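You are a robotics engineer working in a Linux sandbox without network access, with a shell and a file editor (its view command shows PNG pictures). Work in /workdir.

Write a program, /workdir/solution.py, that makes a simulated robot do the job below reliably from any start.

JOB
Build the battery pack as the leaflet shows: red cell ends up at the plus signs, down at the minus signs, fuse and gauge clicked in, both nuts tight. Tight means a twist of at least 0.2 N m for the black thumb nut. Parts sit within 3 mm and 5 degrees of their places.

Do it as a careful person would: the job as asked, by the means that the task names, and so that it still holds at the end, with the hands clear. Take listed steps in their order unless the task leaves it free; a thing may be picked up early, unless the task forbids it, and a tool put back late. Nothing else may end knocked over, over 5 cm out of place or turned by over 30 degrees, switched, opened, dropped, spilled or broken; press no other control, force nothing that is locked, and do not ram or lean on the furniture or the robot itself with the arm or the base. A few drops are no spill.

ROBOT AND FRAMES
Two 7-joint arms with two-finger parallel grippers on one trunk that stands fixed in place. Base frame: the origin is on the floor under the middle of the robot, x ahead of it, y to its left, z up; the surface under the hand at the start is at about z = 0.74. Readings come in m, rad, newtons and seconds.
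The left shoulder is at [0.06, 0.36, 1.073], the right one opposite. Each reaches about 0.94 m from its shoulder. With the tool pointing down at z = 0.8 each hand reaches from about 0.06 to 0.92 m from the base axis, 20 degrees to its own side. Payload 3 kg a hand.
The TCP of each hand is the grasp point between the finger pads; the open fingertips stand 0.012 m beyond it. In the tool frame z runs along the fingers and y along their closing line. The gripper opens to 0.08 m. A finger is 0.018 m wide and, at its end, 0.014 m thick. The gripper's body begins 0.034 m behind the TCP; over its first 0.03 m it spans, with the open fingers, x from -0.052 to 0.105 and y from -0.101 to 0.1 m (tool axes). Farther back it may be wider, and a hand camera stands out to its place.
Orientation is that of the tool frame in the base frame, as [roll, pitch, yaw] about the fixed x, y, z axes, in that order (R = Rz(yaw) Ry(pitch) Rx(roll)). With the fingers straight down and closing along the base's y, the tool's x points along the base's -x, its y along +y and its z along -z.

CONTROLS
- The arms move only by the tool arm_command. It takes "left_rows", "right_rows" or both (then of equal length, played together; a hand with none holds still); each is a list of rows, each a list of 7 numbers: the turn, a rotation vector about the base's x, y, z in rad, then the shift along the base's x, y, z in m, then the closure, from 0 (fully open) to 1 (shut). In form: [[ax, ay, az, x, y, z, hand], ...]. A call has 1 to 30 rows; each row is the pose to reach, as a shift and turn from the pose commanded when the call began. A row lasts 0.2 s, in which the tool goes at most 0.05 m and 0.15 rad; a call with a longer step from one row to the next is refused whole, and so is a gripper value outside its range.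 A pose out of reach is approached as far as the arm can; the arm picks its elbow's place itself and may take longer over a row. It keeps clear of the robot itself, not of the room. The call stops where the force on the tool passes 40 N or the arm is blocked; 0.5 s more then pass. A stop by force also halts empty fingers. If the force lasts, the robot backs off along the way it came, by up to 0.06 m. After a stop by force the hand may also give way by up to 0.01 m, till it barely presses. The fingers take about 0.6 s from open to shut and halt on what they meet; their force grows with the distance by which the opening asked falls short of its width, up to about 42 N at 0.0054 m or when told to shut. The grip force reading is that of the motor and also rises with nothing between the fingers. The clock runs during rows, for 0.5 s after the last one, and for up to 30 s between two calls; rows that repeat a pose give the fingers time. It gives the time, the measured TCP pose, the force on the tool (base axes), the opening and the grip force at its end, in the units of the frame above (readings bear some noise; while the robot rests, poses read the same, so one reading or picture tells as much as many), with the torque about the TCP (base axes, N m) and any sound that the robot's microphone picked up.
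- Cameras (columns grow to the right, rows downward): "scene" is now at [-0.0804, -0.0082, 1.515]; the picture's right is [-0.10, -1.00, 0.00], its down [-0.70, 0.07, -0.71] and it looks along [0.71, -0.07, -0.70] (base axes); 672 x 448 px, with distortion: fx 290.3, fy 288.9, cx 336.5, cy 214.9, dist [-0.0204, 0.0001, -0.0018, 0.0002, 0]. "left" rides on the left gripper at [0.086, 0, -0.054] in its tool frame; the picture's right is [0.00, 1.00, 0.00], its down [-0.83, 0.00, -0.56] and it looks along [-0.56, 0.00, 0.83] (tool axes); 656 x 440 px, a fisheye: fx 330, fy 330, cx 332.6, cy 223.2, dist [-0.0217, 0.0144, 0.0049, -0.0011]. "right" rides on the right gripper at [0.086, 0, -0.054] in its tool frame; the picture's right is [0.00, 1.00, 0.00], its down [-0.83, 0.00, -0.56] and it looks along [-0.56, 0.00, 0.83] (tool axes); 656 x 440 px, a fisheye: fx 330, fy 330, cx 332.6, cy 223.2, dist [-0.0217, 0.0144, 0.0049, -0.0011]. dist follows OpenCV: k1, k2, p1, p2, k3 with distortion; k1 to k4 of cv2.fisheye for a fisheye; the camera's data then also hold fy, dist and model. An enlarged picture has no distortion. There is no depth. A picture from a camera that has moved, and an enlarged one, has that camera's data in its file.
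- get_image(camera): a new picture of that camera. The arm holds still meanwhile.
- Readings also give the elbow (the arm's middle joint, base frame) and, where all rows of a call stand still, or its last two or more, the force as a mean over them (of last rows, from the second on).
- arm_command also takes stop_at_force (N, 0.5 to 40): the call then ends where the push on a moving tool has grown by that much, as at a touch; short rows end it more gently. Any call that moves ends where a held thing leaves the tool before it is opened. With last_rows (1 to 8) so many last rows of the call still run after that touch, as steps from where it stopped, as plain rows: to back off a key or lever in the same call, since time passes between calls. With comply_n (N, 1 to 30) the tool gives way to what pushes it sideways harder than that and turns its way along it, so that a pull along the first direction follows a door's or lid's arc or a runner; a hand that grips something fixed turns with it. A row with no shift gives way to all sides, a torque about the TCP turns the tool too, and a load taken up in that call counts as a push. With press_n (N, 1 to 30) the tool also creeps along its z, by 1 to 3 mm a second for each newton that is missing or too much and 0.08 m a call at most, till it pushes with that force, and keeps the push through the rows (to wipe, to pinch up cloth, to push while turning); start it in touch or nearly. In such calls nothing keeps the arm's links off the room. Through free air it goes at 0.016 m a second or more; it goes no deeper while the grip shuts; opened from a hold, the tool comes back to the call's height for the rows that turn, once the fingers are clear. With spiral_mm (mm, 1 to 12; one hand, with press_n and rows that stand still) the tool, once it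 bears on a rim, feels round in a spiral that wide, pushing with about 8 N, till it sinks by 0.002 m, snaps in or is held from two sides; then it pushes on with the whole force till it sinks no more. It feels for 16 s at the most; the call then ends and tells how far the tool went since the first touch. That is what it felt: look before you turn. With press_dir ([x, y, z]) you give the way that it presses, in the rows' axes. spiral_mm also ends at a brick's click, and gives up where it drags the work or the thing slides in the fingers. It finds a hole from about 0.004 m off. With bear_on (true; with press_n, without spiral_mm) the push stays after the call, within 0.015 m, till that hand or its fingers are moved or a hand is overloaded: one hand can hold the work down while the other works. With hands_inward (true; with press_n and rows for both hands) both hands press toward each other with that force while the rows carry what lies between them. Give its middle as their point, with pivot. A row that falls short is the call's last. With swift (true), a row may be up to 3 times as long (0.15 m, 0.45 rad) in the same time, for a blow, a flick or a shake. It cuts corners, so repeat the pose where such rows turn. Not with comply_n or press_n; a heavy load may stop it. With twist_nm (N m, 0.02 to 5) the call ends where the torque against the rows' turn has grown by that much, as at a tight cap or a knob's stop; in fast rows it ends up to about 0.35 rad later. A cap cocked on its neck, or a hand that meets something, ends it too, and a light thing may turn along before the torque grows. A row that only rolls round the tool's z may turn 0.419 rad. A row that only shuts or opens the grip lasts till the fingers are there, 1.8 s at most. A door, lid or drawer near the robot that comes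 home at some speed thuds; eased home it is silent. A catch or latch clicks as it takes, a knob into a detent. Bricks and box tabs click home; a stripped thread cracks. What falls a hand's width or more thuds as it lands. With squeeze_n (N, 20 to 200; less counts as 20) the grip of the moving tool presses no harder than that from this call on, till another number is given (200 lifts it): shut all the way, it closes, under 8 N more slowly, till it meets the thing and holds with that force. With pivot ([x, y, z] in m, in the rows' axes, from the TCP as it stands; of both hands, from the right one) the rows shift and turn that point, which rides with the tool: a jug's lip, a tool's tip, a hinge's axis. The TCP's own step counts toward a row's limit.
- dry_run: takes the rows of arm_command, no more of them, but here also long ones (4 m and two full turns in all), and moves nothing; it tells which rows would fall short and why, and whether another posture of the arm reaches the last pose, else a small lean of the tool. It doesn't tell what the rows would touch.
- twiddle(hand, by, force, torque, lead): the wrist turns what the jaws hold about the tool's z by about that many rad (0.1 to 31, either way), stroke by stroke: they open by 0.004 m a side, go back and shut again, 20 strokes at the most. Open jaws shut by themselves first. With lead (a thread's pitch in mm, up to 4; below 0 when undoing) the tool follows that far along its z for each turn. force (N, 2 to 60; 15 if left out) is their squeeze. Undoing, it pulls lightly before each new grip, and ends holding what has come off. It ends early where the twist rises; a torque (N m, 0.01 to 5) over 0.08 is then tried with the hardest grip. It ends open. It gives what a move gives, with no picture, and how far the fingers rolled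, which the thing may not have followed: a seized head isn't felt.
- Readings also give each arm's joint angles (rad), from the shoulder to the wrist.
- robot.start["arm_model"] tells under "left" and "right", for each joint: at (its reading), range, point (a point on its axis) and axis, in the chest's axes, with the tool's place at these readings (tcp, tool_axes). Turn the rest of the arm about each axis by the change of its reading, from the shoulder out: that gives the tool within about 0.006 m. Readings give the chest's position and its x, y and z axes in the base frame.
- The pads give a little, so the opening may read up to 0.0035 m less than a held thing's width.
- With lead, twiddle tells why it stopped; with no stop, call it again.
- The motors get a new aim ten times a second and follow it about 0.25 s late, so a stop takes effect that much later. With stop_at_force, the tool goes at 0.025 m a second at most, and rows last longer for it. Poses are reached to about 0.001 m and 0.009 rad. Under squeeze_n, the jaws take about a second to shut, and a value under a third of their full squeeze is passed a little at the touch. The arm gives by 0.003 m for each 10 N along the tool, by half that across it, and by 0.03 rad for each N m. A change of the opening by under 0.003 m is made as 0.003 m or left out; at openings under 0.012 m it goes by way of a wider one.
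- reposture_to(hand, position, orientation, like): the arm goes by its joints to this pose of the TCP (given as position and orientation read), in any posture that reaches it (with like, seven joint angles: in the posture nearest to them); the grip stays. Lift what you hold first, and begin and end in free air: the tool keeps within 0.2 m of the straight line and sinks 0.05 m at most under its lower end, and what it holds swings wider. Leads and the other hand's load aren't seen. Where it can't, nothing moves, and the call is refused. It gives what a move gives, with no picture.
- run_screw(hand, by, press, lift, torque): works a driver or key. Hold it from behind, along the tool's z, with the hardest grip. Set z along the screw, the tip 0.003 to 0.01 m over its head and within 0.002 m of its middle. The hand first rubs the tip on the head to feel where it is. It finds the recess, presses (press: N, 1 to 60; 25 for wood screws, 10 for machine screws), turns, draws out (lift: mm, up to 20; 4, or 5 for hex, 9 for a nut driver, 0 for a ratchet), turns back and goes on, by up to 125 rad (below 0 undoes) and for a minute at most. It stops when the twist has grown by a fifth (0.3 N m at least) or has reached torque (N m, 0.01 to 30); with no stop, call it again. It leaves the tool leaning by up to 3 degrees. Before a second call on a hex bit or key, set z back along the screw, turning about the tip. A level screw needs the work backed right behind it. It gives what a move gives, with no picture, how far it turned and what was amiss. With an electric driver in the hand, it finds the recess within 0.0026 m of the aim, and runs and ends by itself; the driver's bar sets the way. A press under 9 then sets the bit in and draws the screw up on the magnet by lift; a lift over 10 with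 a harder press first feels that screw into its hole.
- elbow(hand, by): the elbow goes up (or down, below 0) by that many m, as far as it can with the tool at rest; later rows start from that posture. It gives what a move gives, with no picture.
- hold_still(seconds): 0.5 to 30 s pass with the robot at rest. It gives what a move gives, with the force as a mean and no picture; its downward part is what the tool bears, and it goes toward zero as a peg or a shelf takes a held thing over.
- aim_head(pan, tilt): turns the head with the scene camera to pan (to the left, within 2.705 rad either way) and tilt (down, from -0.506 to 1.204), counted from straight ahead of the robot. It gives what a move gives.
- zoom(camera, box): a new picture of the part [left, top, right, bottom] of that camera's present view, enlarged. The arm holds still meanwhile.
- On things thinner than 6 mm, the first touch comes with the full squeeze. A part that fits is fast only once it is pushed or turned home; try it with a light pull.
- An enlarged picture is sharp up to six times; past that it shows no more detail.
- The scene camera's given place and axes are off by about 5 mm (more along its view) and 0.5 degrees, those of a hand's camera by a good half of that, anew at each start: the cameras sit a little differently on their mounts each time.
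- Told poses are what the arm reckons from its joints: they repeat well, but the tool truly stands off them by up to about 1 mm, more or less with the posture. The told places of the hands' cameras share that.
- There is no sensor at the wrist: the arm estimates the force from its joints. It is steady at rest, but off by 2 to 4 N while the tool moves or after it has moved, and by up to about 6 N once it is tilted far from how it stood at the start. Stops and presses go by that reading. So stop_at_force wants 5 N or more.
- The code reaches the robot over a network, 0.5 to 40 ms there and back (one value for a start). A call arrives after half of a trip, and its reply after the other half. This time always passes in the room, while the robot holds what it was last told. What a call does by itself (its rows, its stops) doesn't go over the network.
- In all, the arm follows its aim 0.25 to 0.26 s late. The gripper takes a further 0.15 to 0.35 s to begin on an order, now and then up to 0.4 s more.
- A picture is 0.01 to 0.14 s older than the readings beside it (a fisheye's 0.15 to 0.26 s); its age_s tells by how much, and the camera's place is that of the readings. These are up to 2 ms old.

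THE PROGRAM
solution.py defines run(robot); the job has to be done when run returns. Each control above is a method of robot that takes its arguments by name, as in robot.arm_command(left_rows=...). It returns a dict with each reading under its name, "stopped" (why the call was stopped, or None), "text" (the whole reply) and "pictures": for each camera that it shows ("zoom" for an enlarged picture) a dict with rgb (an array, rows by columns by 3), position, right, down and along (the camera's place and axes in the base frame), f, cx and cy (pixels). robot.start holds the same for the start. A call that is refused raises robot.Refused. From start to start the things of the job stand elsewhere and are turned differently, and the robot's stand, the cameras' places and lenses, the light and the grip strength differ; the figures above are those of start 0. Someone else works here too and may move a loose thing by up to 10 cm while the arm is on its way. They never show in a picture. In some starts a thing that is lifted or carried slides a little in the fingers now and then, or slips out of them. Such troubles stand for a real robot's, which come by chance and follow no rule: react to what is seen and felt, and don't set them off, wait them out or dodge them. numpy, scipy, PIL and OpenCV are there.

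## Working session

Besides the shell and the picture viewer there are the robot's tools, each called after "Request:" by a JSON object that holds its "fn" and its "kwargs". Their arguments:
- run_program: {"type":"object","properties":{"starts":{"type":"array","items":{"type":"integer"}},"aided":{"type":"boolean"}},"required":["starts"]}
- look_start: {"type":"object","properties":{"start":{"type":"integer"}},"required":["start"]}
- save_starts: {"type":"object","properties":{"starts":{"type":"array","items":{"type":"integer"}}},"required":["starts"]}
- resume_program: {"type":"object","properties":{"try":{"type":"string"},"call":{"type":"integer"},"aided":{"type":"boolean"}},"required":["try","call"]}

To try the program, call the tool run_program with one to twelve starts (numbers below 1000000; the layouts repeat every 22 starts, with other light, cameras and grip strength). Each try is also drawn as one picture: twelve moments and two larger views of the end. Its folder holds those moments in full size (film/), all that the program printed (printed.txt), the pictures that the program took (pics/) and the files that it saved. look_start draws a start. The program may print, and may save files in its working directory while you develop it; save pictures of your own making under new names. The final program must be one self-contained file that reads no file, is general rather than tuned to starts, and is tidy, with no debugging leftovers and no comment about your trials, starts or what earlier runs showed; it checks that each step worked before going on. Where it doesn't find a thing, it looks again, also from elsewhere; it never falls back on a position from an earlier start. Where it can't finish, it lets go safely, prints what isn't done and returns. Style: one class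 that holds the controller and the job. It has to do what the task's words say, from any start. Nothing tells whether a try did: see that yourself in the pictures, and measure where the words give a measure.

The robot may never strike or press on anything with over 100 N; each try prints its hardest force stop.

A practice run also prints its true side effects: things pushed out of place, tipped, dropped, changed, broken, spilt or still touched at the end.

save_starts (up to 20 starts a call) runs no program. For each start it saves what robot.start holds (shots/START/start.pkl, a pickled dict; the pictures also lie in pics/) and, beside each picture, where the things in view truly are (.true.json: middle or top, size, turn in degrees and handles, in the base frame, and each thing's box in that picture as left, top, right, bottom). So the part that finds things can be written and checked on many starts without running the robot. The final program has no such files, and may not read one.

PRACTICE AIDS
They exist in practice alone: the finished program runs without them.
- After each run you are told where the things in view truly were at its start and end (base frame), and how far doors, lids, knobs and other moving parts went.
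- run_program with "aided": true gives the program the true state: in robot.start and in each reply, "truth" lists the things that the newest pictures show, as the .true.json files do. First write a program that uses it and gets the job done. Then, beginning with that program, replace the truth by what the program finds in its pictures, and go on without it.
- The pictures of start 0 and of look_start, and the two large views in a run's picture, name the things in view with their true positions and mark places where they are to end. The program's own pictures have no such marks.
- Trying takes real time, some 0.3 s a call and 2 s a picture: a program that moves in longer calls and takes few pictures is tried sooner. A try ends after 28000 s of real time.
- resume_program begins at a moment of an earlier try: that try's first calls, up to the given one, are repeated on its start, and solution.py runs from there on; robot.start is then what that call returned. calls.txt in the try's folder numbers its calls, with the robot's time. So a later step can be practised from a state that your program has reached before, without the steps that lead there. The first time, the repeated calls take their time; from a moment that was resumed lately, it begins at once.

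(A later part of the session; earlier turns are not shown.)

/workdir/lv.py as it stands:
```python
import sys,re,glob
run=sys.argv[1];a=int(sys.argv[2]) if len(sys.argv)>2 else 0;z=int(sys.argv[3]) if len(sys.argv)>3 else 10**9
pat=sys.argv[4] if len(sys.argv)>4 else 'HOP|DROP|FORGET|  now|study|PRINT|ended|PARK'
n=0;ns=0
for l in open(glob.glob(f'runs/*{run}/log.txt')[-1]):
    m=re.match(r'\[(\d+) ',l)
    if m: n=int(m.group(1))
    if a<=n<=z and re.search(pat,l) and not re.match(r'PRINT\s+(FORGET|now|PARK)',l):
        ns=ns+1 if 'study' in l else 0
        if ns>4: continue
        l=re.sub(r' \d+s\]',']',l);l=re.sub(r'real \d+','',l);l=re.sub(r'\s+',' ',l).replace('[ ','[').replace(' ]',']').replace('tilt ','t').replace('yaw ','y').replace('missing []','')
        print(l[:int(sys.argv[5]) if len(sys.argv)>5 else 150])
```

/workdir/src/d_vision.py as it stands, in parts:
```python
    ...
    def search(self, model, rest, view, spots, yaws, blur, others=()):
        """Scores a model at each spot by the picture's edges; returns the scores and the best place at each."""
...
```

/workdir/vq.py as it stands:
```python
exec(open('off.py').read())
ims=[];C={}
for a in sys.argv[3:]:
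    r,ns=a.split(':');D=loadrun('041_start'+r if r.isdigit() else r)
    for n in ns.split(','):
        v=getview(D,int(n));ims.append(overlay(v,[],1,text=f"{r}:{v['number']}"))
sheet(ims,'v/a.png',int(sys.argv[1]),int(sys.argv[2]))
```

View /workdir/v/a.png

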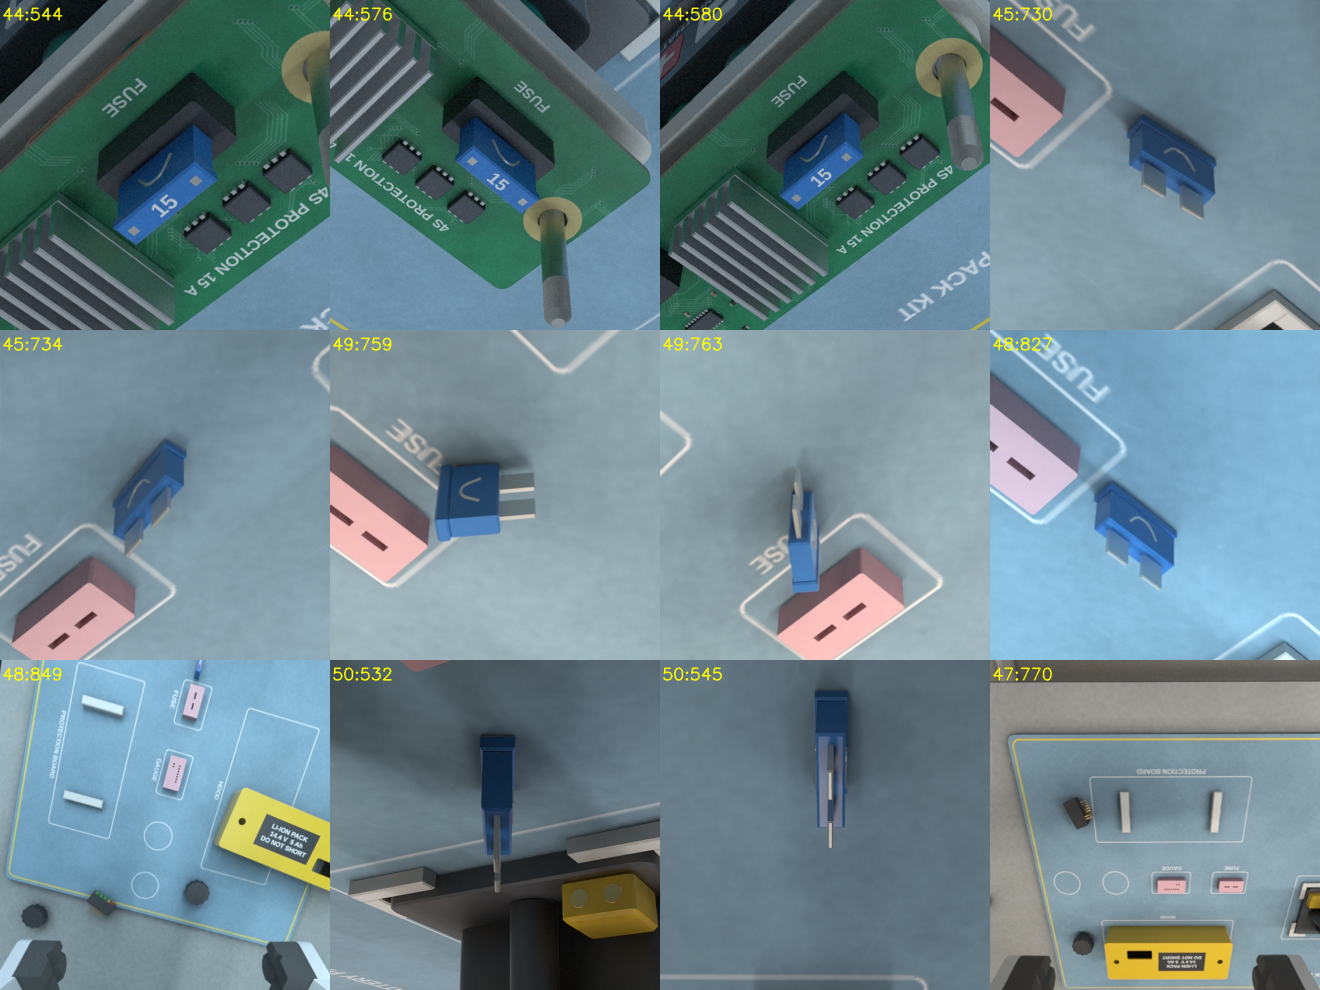

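```bash
cd /workdir && python lv.py 041_start44 505 552 '.' 330 | grep -v "fit fuse" ; echo; python lv.py 041_start48 88 135 'HOP|elbow|repost|PRINT|reply' 170; echo; python lv.py 041_start51 190 420; 
```

```text
[505] line_up 0.84 tip [0.7 -0.1 7.8] [-0.1 -0.3 0.2] values [-0.3 0.3 -0.3 -0.1 -0. 0.1 -0.1 -1.3 0.2 -0.4 -0. 0.1 -0. 0.6 0.2 -0.1 -0.2 0.1] 
[508] line_up 0.84 tip [-0.7 -0.1 3.5] [0.1 0.1 0.3] values [0.4 -0.1 0. 0.1 -0.1 -0.1 0.2 0.4 -0. 0.1 -0.2 0. -0.6 0.3 0.6 -0.2 -0.1 0.1] 
[527] reply: None {'heard': 'snap'} 
[527] fed 9.5:1(0.2,-0.3|-1,0) 8.4:1(0.2,-0.2|-1,0) 7.7:1(0.1,0.6|-0,0) 7.3:2(-0.0,0.5|-1,0) 7.0:3(0.3,0.2|-1,-0) 6.2:3(0.3,-0.0|-0,-0) 5.7:4(0.3,-0.2|-0,-1) 5.4:4(-0.4,-0.0|1,-2) 5.2:6(-0.5,-0.2|0,-2) 5.1:8(-0.4,0.4|0,-3) 4.8:9(-0.5,0.3|1,-3) 4.3:11(-0.6,0.2|-0,-4) 3.5:11(-0.6,0.8|-0,-3) 3.4:13(-0.6,0.8|-0,-3) 3.4:14(-0.6,0.9|0
[527] feed -> True 
[528] jaws 13.00 -> 13.40 
[532] locate v 532 0.88 [-32.3 -7.9 90.7] t0.3 y-0.2 off 2.77 
[544] locate v 540 544 0.63 [-32. -9. 89.8] t5.3 y-0.3 off 2.76 
[544] ended [-32. -9. 89.8] t5.3 y-0.3 
[544] STATE 544 
[544] HOP fuse left goal cost 0.06 lean 9 7 from [-32. -9. 89.8] t5.3 y-0.3 
[549] lower short 0.48 xy [-0.3 -0.6] F [-0.9 0.3 0.4] 
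[550] lower short 0.68 xy [-0. -0.5] F [-1.1 1.4 2.8] 
[551] jaws 0.00 -> 4.40 
[552] DROP fuse 1 of 5 at [-31.9 -10.4 111.7] t5.3 y0.1 
PRINT dropped fuse 

[91] HOP holder right stage cost 3.08 lean 7 7 from [0. 0. 0.] t0.0 y0.0 
[107] HOP link right stage rough cost 6.09 lean 42 42 from [15.1 83.1 0.] t0.0 y156.8 
[114] elbow right 23.34 [0. 1.1 0.3 1.3 -0.5 0.2 -2.5] tool moved 1.37 
[116] elbow right 27.35 [0.1 1.2 0.3 1. -0.4 0.2 -3.1] tool moved 0.30 
[117] reply: the arm was blocked {} 
PRINT the right hand was stopped on its way: stopped in row 4 (right hand): the arm was blocked; the commanded pose is now the measured one 
[117] HOP link right stage rough cost 6.80 lean 42 42 from [15.1 83.1 0.] t0.0 y156.8 
[118] reply: the arm was blocked (forearm on something outside) {'hardest press of base, trunk or arm so far': '38 N'} 
PRINT the right hand was stopped on its way: stopped in row 3 (right hand): the arm was blocked (forearm on something outside); the commanded pose is now the measured one
[118] HOP link right stage rough cost 7.94 lean 43 43 from [15.1 83.1 0.] t0.0 y156.8 
[119] reply: the arm was blocked (forearm on something outside) {'hardest press of base, trunk or arm so far': '38 N'} 
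PRINT the right hand was stopped on its way: stopped in row 2 (right hand): the arm was blocked (forearm on something outside); the commanded pose is now the measured one
[119] HOP link right stage rough cost 9.07 lean 48 48 from [15.1 83.1 0.] t0.0 y156.8 
[120] reply: the arm was blocked (forearm on something outside) {'hardest press of base, trunk or arm so far': '38 N'} 
PRINT the right hand was stopped on its way: stopped in row 2 (right hand): the arm was blocked (forearm on something outside); the commanded pose is now the measured one
[120] HOP link right stage rough cost 10.18 lean 43 43 from [15.1 83.1 0.] t0.0 y156.8 
[121] reply: the arm was blocked (forearm on something outside) {'hardest press of base, trunk or arm so far': '39 N'} 
PRINT the right hand was stopped on its way: stopped in row 3 (right hand): the arm was blocked (forearm on something outside); the commanded pose is now the measured one
[121] HOP holder right goal cost 0.04 lean 7 7 from [50.6 -140.1 0.] t0.0 y0.1 
[122] reply: None {'hardest press of base, trunk or arm so far': '39 N'} 
[123] reply: None {'hardest press of base, trunk or arm so far': '39 N'} 
[124] reply: None {'hardest press of base, trunk or arm so far': '39 N'} 
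[125] reply: None {'hardest press of base, trunk or arm so far': '39 N'} 
[126] reply: None {'hardest press of base, trunk or arm so far': '39 N'} 
[127] reply: None {'hardest press of base, trunk or arm so far': '39 N'} 
[128] reply: None {'hardest press of base, trunk or arm so far': '39 N'} 
[128] elbow right 14.77 [0.7 0.6 -0.4 1.9 0.3 0.6 -0.2] tool moved 2.73 
[129] reply: None {'hardest press of base, trunk or arm so far': '39 N'} 
[130] reply: None {'hardest press of base, trunk or arm so far': '39 N'} 
[130] elbow right 9.52 [0.5 0.5 -0.3 2. 0.2 0.6 0.1] tool moved 0.48 
[131] reply: None {'hardest press of base, trunk or arm so far': '39 N'} 
[133] reply: None {'hardest press of base, trunk or arm so far': '39 N'} 
[134] HOP holder right goal cost 0.12 lean 7 7 from [41.3 -144.9 0.] t0.0 y176.2 
[135] reply: None {'hardest press of base, trunk or arm so far': '39 N'} 

PRINT the cell does not go in 
[206] PARK 
[213] ended [140.3 49.5 32.5] t0.1 y73.6 
[213] HOP cell right goal cost 0.00 lean 0 0 from [14.2 13.4 38.] t0.2 y59.9 
[220] DROP cell 2 of 6 at [14.4 13.2 80.6] t0.4 y59.9 
PRINT dropped cell 
[226] ended [13.8 13.3 38.1] t0.3 y60.6 built 
[226] HOP cell right goal cost 0.00 lean 0 0 from [-252.6 -21.2 32.5] t0.1 y89.9 
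[242] ended [13.8 -10.5 38.3] t0.1 y59.9 built 
[242] HOP cell right goal cost 0.00 lean 0 0 from [-368.8 -164.6 32.5] t0.1 y89.9 
[251] DROP cell 2 of 15 at [-367.4 -163.3 106.] t0.1 y89.9 
PRINT dropped cell 
[268] FORGET cell [-294.6 -129.8 119.2] t0.1 y93.4 
[271] now cell [-369.9 -164.4 32.5] t0.1 y89.9  
[271] ended [-294.6 -129.8 119.2] t0.1 y93.4 
[271] HOP cell right goal cost 0.00 lean 0 0 from [-369.9 -164.4 32.5] t0.1 y89.9 
[283] DROP cell 2 of 15 at [-369.1 -163. 106.] t0.0 y89.9 
PRINT dropped cell 
[300] FORGET cell [-295.6 -128.9 118.5] t0.4 y93.4 
[303] now cell [-371.4 -162.3 32.5] t0.1 y89.9  
[303] ended [-295.6 -128.9 118.5] t0.4 y93.4 
[303] HOP cell right goal cost 0.00 lean 0 0 from [-371.4 -162.3 32.5] t0.1 y89.9 
[315] DROP cell 4 of 15 at [-297.5 -127.6 118.7] t0.1 y93.3 
PRINT dropped cell 
[340] FORGET cell [-223.6 -94.4 131.7] t0.2 y96.8 
[356] study cell [-314. -179.3 9.1] t89.9 y1.3 0.47 
[356] now cell [-314. -179.3 9.2] t90.0 y-88.7  
[356] ended [-223.6 -94.4 131.7] t0.2 y96.8 
[356] HOP cell right goal cost 0.04 lean 7 7 from [140.3 49.5 32.5] t0.1 y73.6 
[384] ended [-33.9 -10.8 37.9] t0.2 y149.0 built 
[384] HOP cell right goal cost 4.41 lean 54 38 from [-314. -179.3 9.2] t90.0 y-88.7 
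[417] ended [-33.7 13.8 38.] t0.3 y45.5 
PRINT FAIL there is no way to fit the cells with the red end up 
[417] HOP cell left goal cost 0.00 lean 0 0 from [-173.2 -62.3 32.] t0.1 y89.9 
```

```bash
cd /workdir && python lv.py 041_start48 88 165 '.' 170 | grep -v "reply\|STATE\|PRINT"; sed -n 115,123p runs/041_start48/calls.txt | cut -c1-300
```

```text
[91] study gauge [389. -80.4 6.1] t88.5 y-112.5 0.77 
[91] HOP holder right stage cost 3.08 lean 7 7 from [0. 0. 0.] t0.0 y0.0 
[94] fit holder v 94 0.81 moved [0.3 -2.2 -0.7] [0. -0.1 -0.1] 
[96] lower short 0.30 xy [0.1 -0.2] F [0. -0.3 0.] 
[97] lower short 0.20 xy [0. -0.3] F [1.1 -0.2 0.2] 
[98] jaws 0.00 -> 5.60 
[102] grip holder v 102 best 0.77 n 1 moved [-0.4 -1. 0.2] [0.1 -0.2 -0.2] 
[104] lower STOP short 3.58 xy [0.5 -0.3] F [0.4 0.4 -0.9] 
[105] jaws 13.80 -> 13.60 
[107] locate v 107 0.79 [50.6 -140.1 -0.5] t0.1 y0.1 off 0.78 
[107] ended [50.6 -140.1 0.] t0.0 y0.1 
[107] HOP link right stage rough cost 6.09 lean 42 42 from [15.1 83.1 0.] t0.0 y156.8 
[114] elbow right 23.34 [0. 1.1 0.3 1.3 -0.5 0.2 -2.5] tool moved 1.37 
[116] elbow right 27.35 [0.1 1.2 0.3 1. -0.4 0.2 -3.1] tool moved 0.30 
[117] ended [15.1 83.1 0.] t0.0 y156.8 
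[117] HOP link right stage rough cost 6.80 lean 42 42 from [15.1 83.1 0.] t0.0 y156.8 
[118] ended [15.1 83.1 0.] t0.0 y156.8 
[118] HOP link right stage rough cost 7.94 lean 43 43 from [15.1 83.1 0.] t0.0 y156.8 
[119] ended [15.1 83.1 0.] t0.0 y156.8 
[119] HOP link right stage rough cost 9.07 lean 48 48 from [15.1 83.1 0.] t0.0 y156.8 
[120] ended [15.1 83.1 0.] t0.0 y156.8 
[120] HOP link right stage rough cost 10.18 lean 43 43 from [15.1 83.1 0.] t0.0 y156.8 
[121] ended [15.1 83.1 0.] t0.0 y156.8 
[121] HOP holder right goal cost 0.04 lean 7 7 from [50.6 -140.1 0.] t0.0 y0.1 
[128] elbow right 14.77 [0.7 0.6 -0.4 1.9 0.3 0.6 -0.2] tool moved 2.73 
[130] elbow right 9.52 [0.5 0.5 -0.3 2. 0.2 0.6 0.1] tool moved 0.48 
[132] fit holder v 132 0.15 moved [-1. -0.4 0.] [0.5 0.5 0.9] 
[132] fit holder v 132 0.15 moved [-1. -0.4 0.] [0.5 0.5 0.9] 
[132] FORGET holder [50.6 -140.1 0.] t0.0 y0.1 
[134] now holder [41.3 -144.9 0.] t0.0 y176.2  
[134] ended [50.6 -140.1 0.] t0.0 y0.1 
[134] HOP holder right goal cost 0.12 lean 7 7 from [41.3 -144.9 0.] t0.0 y176.2 
[141] fit holder v 141 0.77 moved [0.1 -0.2 -0.7] [-0. -0.3 0.] 
[143] lower short -0.36 xy [0.4 -0.2] F [-0.1 0.5 -0.1] 
[144] lower short 0.34 xy [0.3 -0.2] F [1.5 0.1 -0.5] 
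[145] jaws 0.00 -> 5.60 
[154] grip holder v 154 best 0.71 n 15 moved [-0.5 -1. 0.3] [0.1 -0.2 -0.1] 
[156] lower STOP short 6.44 xy [-0.4 -0.1] F [1.1 -0.4 -2.4] 
[157] jaws 13.80 -> 13.60 
[161] jaws 0.00 -> 0.00 
[163] lower STOP short 5.49 xy [0.2 0.5] F [-0.4 -1.2 1.8] 
115 178.9 s arm_command
116 179.9 s elbow
117 181.0 s arm_command
118 183.5 s arm_command
119 186.0 s arm_command
120 188.3 s arm_command
121 190.8 s arm_command
122 194.2 s arm_command
123 196.2 s arm_command
```

```bash
cd /workdir && python lv.py 041_start44 920 940 '.' | grep -v "fit fuse"; python lv.py 041_start53 640 960 ; python lv.py 041_start47 740 804;  python lv.py 041_start45 525 560 '.'| head -20; python lv.py 041_start54 555 570 '.' | head; python lv.py 041_start54 800 806 '.' | head
```

```text
[920] lower short 0.33 xy [-0.1 0.1] F [-0.2 0.2 0.7] 
[921] lower short 0.73 xy [0. 0.2] F [0.1 0.1 1.] 
[922] jaws 0.00 -> 57.60 
[923] DROP hood 2 of 13 at [363.1 78.6 74.4] t0.1 y-2.3 
PRINT dropped hood 
[927] jaws 30.00 -> 29.90 
[929] locate v 929 0.07 [291.6 51.3 92.7] t0.9 y-1.0 off 0.96 
[934] elbow right 14.92 [0.3 0.7 -0.4 1.3 0.3 1. -0.2] tool moved 0.60 
[936] elbow right 11.23 [0.3 0.7 -0.3 1.3 0.1 1. 0.5] tool moved 0.53 
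[938] locate v 932 938 0.10 [291.4 55.1 93.3] t6.9 y-1.1 off 1.53 
[938] FORGET hood [291.6 52.1 92.7] t0.1 y-1.6 
[643] ended [34.5 -9.8 91.1] t0.6 y-0.1 built 
[643] HOP hood right goal cost 0.37 lean 8 7 from [363.1 -149. -1.3] t3.2 y165.5 
[657] DROP hood 4 of 30 at [336.3 -142.4 79.8] t2.1 y179.7 
PRINT dropped hood 
[672] FORGET hood [309.6 -134.9 84.5] t3.9 y-165.9 
[675] now hood [351.6 -145.6 2.4] t4.7 y166.8  
[675] ended [309.6 -134.9 84.5] t3.9 y-165.9 
[675] HOP hood right goal cost 0.29 lean 12 7 from [351.6 -145.6 2.4] t4.7 y166.8 
[685] DROP hood 26 of 30 at [38.6 -63.7 123.3] t3.3 y-21.3 
PRINT dropped hood 
[699] FORGET hood [13.4 -58. 125.] t1.2 y-7.1 
[702] now hood [6.3 -121.8 0.] t0.0 y-8.2  
[702] ended [13.4 -58. 125.] t1.2 y-7.1 
[702] HOP hood right goal cost 2.15 lean 22 22 from [6.3 -121.8 0.] t0.0 y-8.2 
[714] DROP hood 1 of 6 at [6. -121.6 75.3] t0.2 y-8.2 
PRINT dropped hood 
[727] FORGET hood [4.2 -99.4 92.2] t0.5 y-5.5 
[730] now hood [4.2 -121.7 -2.9] t3.4 y-8.2  
[730] ended [4.2 -99.4 92.2] t0.5 y-5.5 
[730] HOP hood right goal cost 2.79 lean 30 30 from [4.2 -121.7 -2.9] t3.4 y-8.2 
PRINT the hood does not go in 
[765] PARK 
[782] ended [218.6 59.8 0.] t0.0 y0.2 
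[782] HOP hood right goal cost 0.12 lean 7 7 from [218.6 59.8 0.] t0.0 y0.2 
PRINT the hood does not go in 
[815] PARK 
[837] ended [-59.2 -109.7 0.] t0.0 y31.6 
[837] HOP hood left goal cost 0.00 lean 0 0 from [-59.2 -109.7 0.] t0.0 y31.6 
[844] DROP hood 3 of 8 at [-47.3 -99.1 85.4] t0.1 y25.2 
PRINT dropped hood 
[859] FORGET hood [-23.8 -77. 105.9] t0.1 y12.9 
[862] now hood [-60.2 -111.6 0.] t0.0 y-148.4  
[862] ended [-23.8 -77. 105.9] t0.1 y12.9 
[862] HOP hood right goal cost 0.44 lean 0 0 from [-60.2 -111.6 0.] t0.0 y-148.4 
PRINT the hood does not go in 
[903] PARK 
[911] ended [159.8 49.8 0.] t0.0 y-29.2 
[911] HOP hood right goal cost 0.00 lean 0 0 from [159.8 49.8 0.] t0.0 y-29.2 
PRINT the hood does not go in 
[940] PARK 
[948] ended [160. 50.9 0.] t0.0 y-29.8 
[948] HOP hood right goal cost 0.72 lean 22 22 from [160. 50.9 0.] t0.0 y-29.8 
[955] DROP hood 4 of 9 at [119.3 23.8 126.8] t0.5 y-22.2 
PRINT dropped hood 
[746] DROP gauge 6 of 27 at [304.4 -78.6 84.5] t73.0 y25.2 
PRINT dropped gauge 
[764] FORGET gauge [248.1 -86.3 83.6] t61.3 y35.7 
[781] study gauge [320.8 -121.6 6.5] t89.7 y-68.6 0.74 
[781] now gauge [320.8 -121.6 6.5] t90.0 y-68.6  
[781] ended [248.1 -86.3 83.6] t61.3 y35.7 
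[781] HOP gauge right nest cost 4.33 lean 45 45 from [320.8 -121.6 6.5] t90.0 y-68.6 
[790] DROP gauge 16 of 24 at [-147.8 -125.6 91.] t25.2 y14.4 
PRINT dropped gauge 
PRINT Stopped: row 1 steps farther than a row can; nothing moved. Not done: gauge, hood, thumb nuts. 
PRINT The right hand could not be cleared: row 1 steps farther than a row can; nothing moved. 
PRINT sim 1115 calls 804 
[528] grip hood v 528 best 0.87 n 1 moved [0.2 0.1 -0.7] [0.2 0.1 -0.] 
[530] lower STOP short 3.72 xy [0. -0.5] F [-0.3 0.6 -0.2] 
[531] jaws 66.00 -> 65.50 
[533] locate v 533 0.97 [60.1 -109.8 -0.2] t0.1 y-29.9 off 0.30 
[533] ended [60.1 -109.9 0.1] t0.0 y-29.9 
[533] STATE 533 
[533] HOP fuse right stage cost 14.98 lean 46 46 from [136.2 88.1 2.7] t90.0 y-124.0 
PRINT no way for the right hand 
[533] ended [136.2 88.1 2.7] t90.0 y-124.0 
[533] STATE 533 
[533] HOP fuse right stage cost 16.42 lean 40 40 from [136.2 88.1 2.7] t90.0 y-124.0 
PRINT no way for the right hand 
[533] ended [136.2 88.1 2.7] t90.0 y-124.0 
[533] STATE 533 
[533] HOP fuse right stage cost 18.20 lean 46 46 from [136.2 88.1 2.7] t90.0 y-124.0 
PRINT no way for the right hand 
[533] ended [136.2 88.1 2.7] t90.0 y-124.0 
[533] STATE 533 
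[533] HOP fuse right stage rough cost 16.83 lean 38 38 from [136.2 88.1 2.7] t90.0 y-124.0 
[541] fit fuse v 541 0.89 moved [0.5 -0.3 -0.] [-0. -0. 0.8] 
[556] elbow right 3.62 [0.9 0.1 -0.5 2.4 -0.1 0.6 -0.8] tool moved 0.50 
[558] elbow right 7.37 [0.8 -0.2 -0.7 2.6 -0.3 0.7 -0.3] tool moved 0.88 
[560] elbow right 14.51 [0.5 -0.5 -0.5 2.7 -0.4 0.9 -0.] tool moved 0.72 
[562] elbow right 13.89 [0.3 -0.6 -0.4 2.7 -0.3 1. 0.1] tool moved 0.64 
PRINT no way for the left hand 
[563] ended [109.6 -130.1 6.5] t90.0 y-60.1 
[563] STATE 563 
[563] HOP gauge left nest cost 6.78 lean 45 45 from [109.6 -130.1 6.5] t90.0 y-60.1 
PRINT no way for the left hand 
[563] ended [109.6 -130.1 6.5] t90.0 y-60.1 
[801] lower STOP short 10.74 xy [0.6 -0.5] F [0.2 -0.7 0.] 
[802] lower short 0.14 xy [-0.4 0.3] F [1.8 1.1 -0.3] 
[803] jaws 0.00 -> 0.00 
[804] jaws 66.00 -> 65.80 
[805] ended [261.3 42.1 8.4] t17.4 y139.0 
[805] STATE 805 
[805] HOP hood right stage cost 6.23 lean 41 38 from [261.3 42.1 8.4] t17.4 y139.0 
PRINT no way for the right hand 
[805] ended [261.3 42.1 8.4] t17.4 y139.0 
[805] STATE 805 
```

```bash
cd /workdir && python lv.py 041_start53 735 765 '.' 130 | head -32; echo; python lv.py 041_start51 2347 2397 '.' 130 | head -40; echo; python lv.py 041_start47 790 804 '.' 130 | tail -8; python lv.py 041_start51 420 2347 'HOP|DROP|  now|PRINT' | cut -c1-110 | tail -32
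```

```text
[735] elbow right 2.75 [0.2 0.6 0.3 2. 0.9 0.4 -1.8] tool moved 0.71 
[737] fit hood v 737 0.67 moved [-0.2 -1.1 2.4] [-0.7 -3.5 -0.2] 
[737] fit hood v 737 0.67 moved [-0.2 -1.1 2.4] [-0.7 -3.5 -0.2] 
[739] lower short 0.29 xy [0.3 0.1] F [-1.4 -1. 2.3] 
[740] lower short 0.49 xy [0.3 -0.4] F [-1.5 -0.6 1.7] 
[741] jaws 0.00 -> 57.40 
[744] grip hood v 744 best 0.83 n 1 moved [0.1 0.7 -0.4] [-0.5 -0.1 -0.3] 
[744] fit holder v 744 0.56 moved [0.2 1.3 -0.3] [-0. -0. -0.1] 
[746] lower STOP short 25.86 xy [0.3 -0.1] F [-0.5 0. 0.9] 
[747] reply: it sank and bears again, or is held from two sides {} 
[747] press 8 {'spiral_mm': 3} moved [-0.5 -2.7 -0.7] F [-0.9 3.3 1.4] 
[749] grip hood v 749 best 0.65 n 15 moved [-1. -0.4 0.7] [0.1 -0.3 0.2] 
[749] fit holder v 749 0.57 moved [0.2 0.8 -0.3] [-0.1 -0.1 0.1] 
[751] lower STOP short 25.05 xy [0.5 -0.4] F [-1.5 -0.3 2.3] 
[752] press 8 {'spiral_mm': 3} moved [-1.7 -0.7 -1.2] F [-1.3 -1.6 8.2] 
[755] grip hood v 755 best 0.80 n 12 moved [-2.4 0.8 -2.3] [-0.2 -2.5 -0.3] 
[755] fit holder v 755 0.52 moved [-0.8 1.3 -0.9] [-0.1 -0. -0.1] 
[757] lower STOP short 26.19 xy [0.5 -0.3] F [-0.1 0.1 2.6] 
[758] press 8 {'spiral_mm': 3} moved [-3.9 -1.7 -0.1] F [2.2 6.8 8.] 
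[761] grip hood v 761 best 0.82 n 4 moved [-1.9 -1. -1.8] [0.6 -2.3 0.6] 
[761] fit holder v 761 0.57 moved [-0.6 0.5 -0.3] [-0.1 -0.1 -0.1] 
[763] lower STOP short 25.61 xy [0.4 -0.1] F [-1.2 0.5 -0.7] 
[764] press 8 {'spiral_mm': 3} moved [-0.6 -1.1 -1.1] F [3.4 0.6 7.6] 
PRINT the hood does not go in 
[765] PARK 

[2347] study gauge [647.2 -228.1 1258.] t0.1 y89.9 0.00 
[2347] now board [3.2 3.2 81.7] t1.2 y-1.1 missing ['gauge'] 
[2347] ended [-40.9 171.5 45.4] t45.6 y-9.6 
[2347] STATE 2347 fail 
PRINT FAIL there is no way to fit the gauge 
[2347] STATE 2347 
[2347] HOP hood right goal cost 0.00 lean 0 0 from [269.6 132.8 0.1] t0.1 y-85.2 
[2351] fit hood v 2351 0.96 moved [-0.4 -1.3 0.3] [0.2 -0.1 0.1] 
[2353] lower short -0.49 xy [-0.3 -0.1] F [2.3 2.7 1.5] 
[2354] lower short -0.09 xy [-0.1 -0.] F [2.7 0.9 0.8] 
[2355] jaws 0.00 -> 57.40 
[2360] grip hood v 2360 best 0.85 n 1 moved [1. -0.8 0.2] [0.3 0. -0.] 
[2360] fit holder v 2360 0.27 moved [0.5 0.2 -0.2] [0. -0. 0.1] 
[2362] lower STOP short 37.11 xy [0.8 0.4] F [1.4 1.6 1.4] 
[2363] reply: it sank and bears again, or is held from two sides {} 
[2363] press 8 {'spiral_mm': 3} moved [6. 1.5 -27.] F [1.2 0.4 0.5] 
[2364] lower STOP short 10.61 xy [0.7 -0.1] F [2.6 1.2 -0.5] 
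[2365] press 8 {'spiral_mm': 3} moved [0.7 1. -0.5] F [1.9 -5.2 11.4] 
[2367] grip hood v 2367 best 0.80 n 1 moved [-0.4 -0.1 -0.1] [-0.3 -1.3 0.1] 
[2367] fit holder v 2367 0.25 moved [1.3 0.7 0.1] [0. -0. 0.1] 
[2369] lower STOP short 36.14 xy [0.9 -0.5] F [1.6 1. 0.8] 
[2370] reply: it sank and bears again, or is held from two sides {} 
[2370] press 8 {'spiral_mm': 3} moved [1.7 3.1 -14.9] F [2. 1.2 -0.8] 
[2371] lower STOP short 21.24 xy [0.2 0.6] F [2.7 1. 1.2] 
[2372] press 8 {'spiral_mm': 3} moved [7. -3.3 0.] F [4. 6.6 7.8] 
[2374] grip hood v 2374 best 0.89 n 1 moved [1.8 0.3 -0.6] [0. 4.3 0.] 
[2374] fit holder v 2374 0.43 moved [0.1 0.5 -0.] [-0. -0. 0.1] 
[2376] lower STOP short 35.46 xy [0.6 -0.1] F [2.2 -0.6 1.1] 
[2377] reply: it sank and bears again, or is held from two sides {} 
[2377] press 8 {'spiral_mm': 3} moved [2.7 -4.9 -29.7] F [0.7 2.8 3.4] 
[2378] lower short 5.96 xy [-0.2 0.4] F [-3.8 2.3 7.7] 
[2379] reply: it sank and bears again, or is held from two sides {} 
[2379] press 8 {'spiral_mm': 3} moved [-2.5 -0.7 -0.1] F [0.2 2.6 3.] 
[2381] grip hood v 2381 best 0.85 n 1 moved [-2.3 -0.1 -0.3] [-0.4 -5.2 0.6] 
[2381] fit holder v 2381 0.28 moved [1. 1.1 0.2] [0.1 0. -0.] 
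[2383] lower STOP short 29.71 xy [-0. 0.7] F [1. 0.8 1.6] 
[2384] reply: it sank and bears again, or is held from two sides {} 
[2384] press 8 {'spiral_mm': 3} moved [1.7 -5.6 -22.2] F [0.6 1.9 0.8] 
[2385] lower STOP short 8.51 xy [0.4 0.1] F [0.4 1.2 1.8] 
[2386] press 8 {'spiral_mm': 3} moved [-1.9 0. -3.2] F [2.9 -6.6 8.4] 

[798] elbow right 12.06 [-0. 0.4 0.9 2.1 2.2 -0.4 -1.9] tool moved 0.51 
[800] elbow right 11.14 [-0.7 0.2 1.1 2.2 2.9 -0.6 -2.6] tool moved 0.37 
[802] elbow right 10.93 [-0.7 0.2 1.1 2.2 2.9 -0.6 -2.7] tool moved 0.10 
PRINT Stopped: row 1 steps farther than a row can; nothing moved. Not done: gauge, hood, thumb nuts. 
[804] elbow right 10.94 [-0.7 0.2 1.2 2.2 2.9 -0.6 -2.7] tool moved 0.00 
PRINT The right hand could not be cleared: row 1 steps farther than a row can; nothing moved. 
[804] STATE 804 end 
PRINT sim 1115 calls 804 
[539] HOP link right goal cost 0.07 lean 7 7 from [64.5 86. 0.1] t0.1 y135.8 
[571] HOP link right goal cost 0.00 lean 0 0 from [-22.5 2. 70.7] t0.1 y90.0 
[582] DROP link 1 of 5 at [-21.7 2.4 90.2] t0.0 y89.9 
PRINT dropped link 
[588] HOP link right goal cost 0.50 lean 0 0 from [97.2 -78.7 0.1] t0.1 y94.7 
[607] HOP board right goal cost 2.01 lean 0 0 from [225.5 -139.2 0.1] t0.1 y63.3 
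[615] DROP board 4 of 12 at [176. -121. 86.4] t0.2 y49.3 
PRINT dropped board 
[630] now board [182.9 -122.1 7.] t6.8 y52.1  
[630] HOP board right goal cost 0.05 lean 7 0 from [182.9 -122.1 7.] t6.8 y52.1 
[651] HOP fuse right stage cost 12.41 lean 15 15 from [220.8 36.7 2.7] t89.9 y-146.5 
[671] HOP fuse right nest cost 9.02 lean 50 34 from [-209.3 70.6 2.7] t89.9 y148.3 
[725] HOP fuse right goal cost 0.00 lean 0 0 from [166.7 -35. 8.5] t0.3 y-0.3 
[783] HOP gauge right nest cost 4.84 lean 45 45 from [434.3 -54.5 -0.5] t89.9 y144.1 
[831] HOP gauge right goal cost 0.00 lean 1 0 from [-172.8 -124.3 22.3] t0.6 y0.9 
[844] DROP gauge 5 of 9 at [-67.7 -66.2 104.] t0.3 y0.5 
PRINT dropped gauge 
[867] now gauge [-101.4 -97.8 6.5] t89.9 y-13.2  
[867] HOP gauge left nest cost 5.88 lean 40 50 from [-101.4 -97.8 6.5] t89.9 y-13.2 
[896] HOP gauge right goal cost 0.00 lean 0 0 from [-334.9 -61.4 21.7] t0.3 y-30.0 
[953] HOP gauge right goal cost 0.00 lean 1 0 from [35.5 -8.2 90.7] t0.7 y-0.0 
PRINT the gauge does not go into the board 
[1092] HOP gauge left goal cost 0.14 lean 15 14 from [-148.3 69.9 10.1] t0.9 y0.7 
PRINT the gauge does not go into the board 
[1249] HOP gauge left goal cost 0.13 lean 7 14 from [-38.2 -91.2 11.6] t6.7 y58.9 
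[1265] DROP gauge 2 of 14 at [-38.9 -91.9 82.2] t6.6 y59.0 
PRINT dropped gauge 
[1791] now gauge [-40.9 171.5 45.4] t45.6 y-9.6  
[1791] HOP gauge right stage rough cost 23.17 lean 40 54 from [-40.9 171.5 45.4] t45.6 y-9.6 
[2347] now board [3.2 3.2 81.7] t1.2 y-1.1 missing ['gauge'] 
PRINT FAIL there is no way to fit the gauge 
[2347] HOP hood right goal cost 0.00 lean 0 0 from [269.6 132.8 0.1] t0.1 y-85.2 
```

```bash
cd /workdir && python vq.py 4 330 53:702,745,752,862 51:2365,2372,2378,2385
```

```text
(no output)
```

View /workdir/v/a.png

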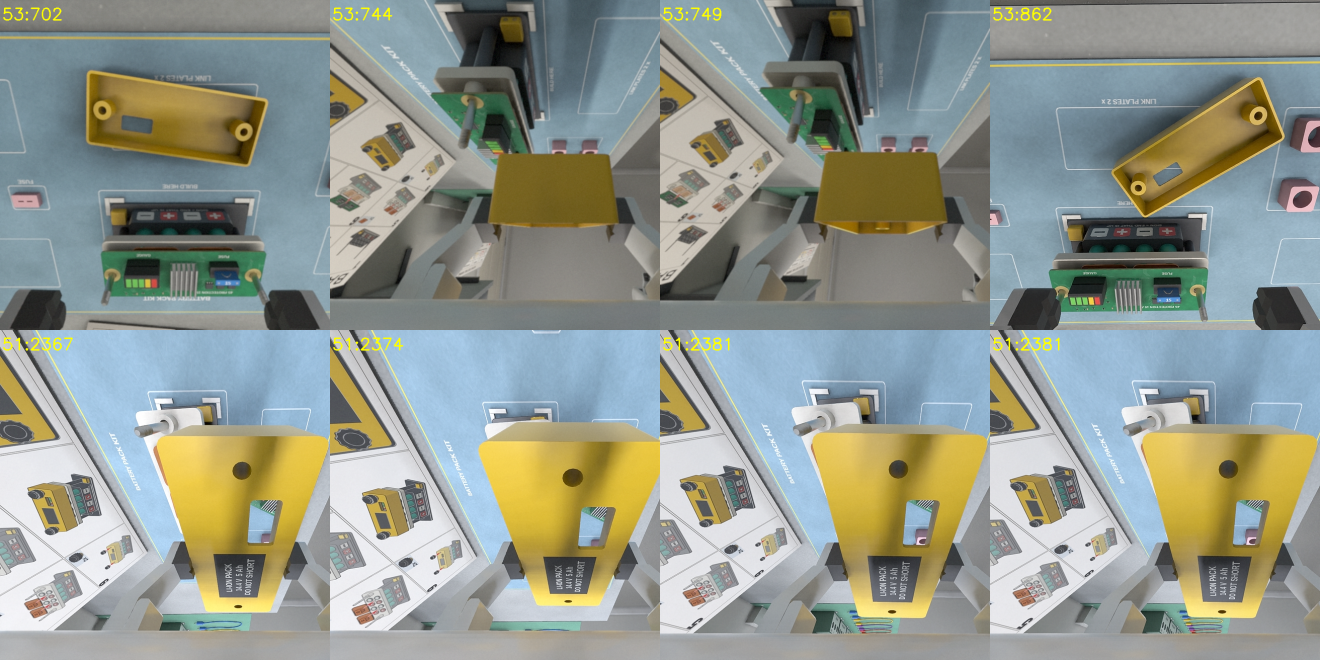

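```bash
cd /workdir && python - <<'E'
import glob,re,collections
R=collections.defaultdict(list)
for f in sorted(glob.glob('runs/041*/log.txt')):
    L=open(f).read().split('\n')
    for i,l in enumerate(L):
        if '] DROP' in l:
            k=l.split('DROP ')[1].split()[0];n=int(l[1:].split()[0])
            for x in L[i:]:
                if '  now' in x or 'ended' in x: break
            m=int(x[1:].split()[0]);p=re.search(r'\[\s*([-\d.]+)\s+([-\d.]+)\s+([-\d.]+)\s*\] tilt ([\d.]+)',x)
            lost="'"+k+"'" in x
            R[k].append(f"{f[14:16]}:{n}+{m-n}"+(' LOST' if lost else f"({float(p[1]):.0f},{float(p[2]):.0f},{float(p[3]):.0f})t{float(p[4]):.0f}"))
for k,v in R.items(): print(k,'; '.join(v))
E
python lv.py 041_start50 285 365; python lv.py 041_start49 300 330 '.' | head -14
```

```text
[289] DROP link 5 of 12 at [3. -70.7 92.1] t0.1 y139.5 
PRINT dropped link 
[301] FORGET link [10.2 -46.5 103.3] t0.2 y153.2 
[304] now link [0.4 -79.4 0.] t0.0 y133.7  
[304] ended [10.2 -46.5 103.3] t0.2 y153.2 
[304] HOP link left goal cost 3.21 lean 46 46 from [0.4 -79.4 0.] t0.0 y133.7 
[319] DROP link 5 of 9 at [13.2 -40.4 100.7] t3.3 y111.9 
PRINT dropped link 
[339] FORGET link [19.8 -12.9 117.5] t1.8 y97.1 
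[349] study link [29.8 -36.3 20.3] t72.4 y-176.7 0.55 
[349] now link [29.8 -36.1 21.5] t89.7 y-176.6  
[349] ended [19.8 -12.9 117.5] t1.8 y97.1 
[349] HOP link left goal cost 3.01 lean 44 46 from [29.8 -36.1 21.5] t89.7 y-176.6 
[362] ended [30.5 -33.7 23.1] t80.1 y-176.7 
PRINT FAIL there is no way to fit the link plates 
[362] HOP board right goal cost 0.19 lean 13 7 from [312.3 -158.9 5.6] t10.4 y177.2 
[300] elbow right 2.92 [-0.1 -0.5 -0.1 2.7 -0.1 1. -0.1] tool moved 0.62 
[308] fit cell v 308 0.70 moved [-0.5 -0.8 0.] [0. -0. 0.1] 
[310] lower short -0.02 xy [-0.3 -0.2] F [-1. -1.8 1.8] 
[311] lower short -0.62 xy [-0.3 0.1] F [-0.2 -2.6 2.2] 
[312] jaws 0.00 -> 17.20 
[315] grip cell v 315 best 0.15 n 35 moved [0. 0. 0.] [0. 0. 0.] 
PRINT the cell is not held as it should be 
[316] PARK 
[318] lower STOP short 18.20 xy [0.1 0.3] F [-1.4 0.1 2.3] 
[319] jaws 25.20 -> 25.10 
[320] jaws 25.10 -> 25.10 
[322] locate v 322 0.08 [-31.1 -147.1 9.1] t89.3 y-46.3 off 3.07 Traceback (most recent call last):
  File "<stdin>", line 10, in <module>
IndexError: list index out of range
```

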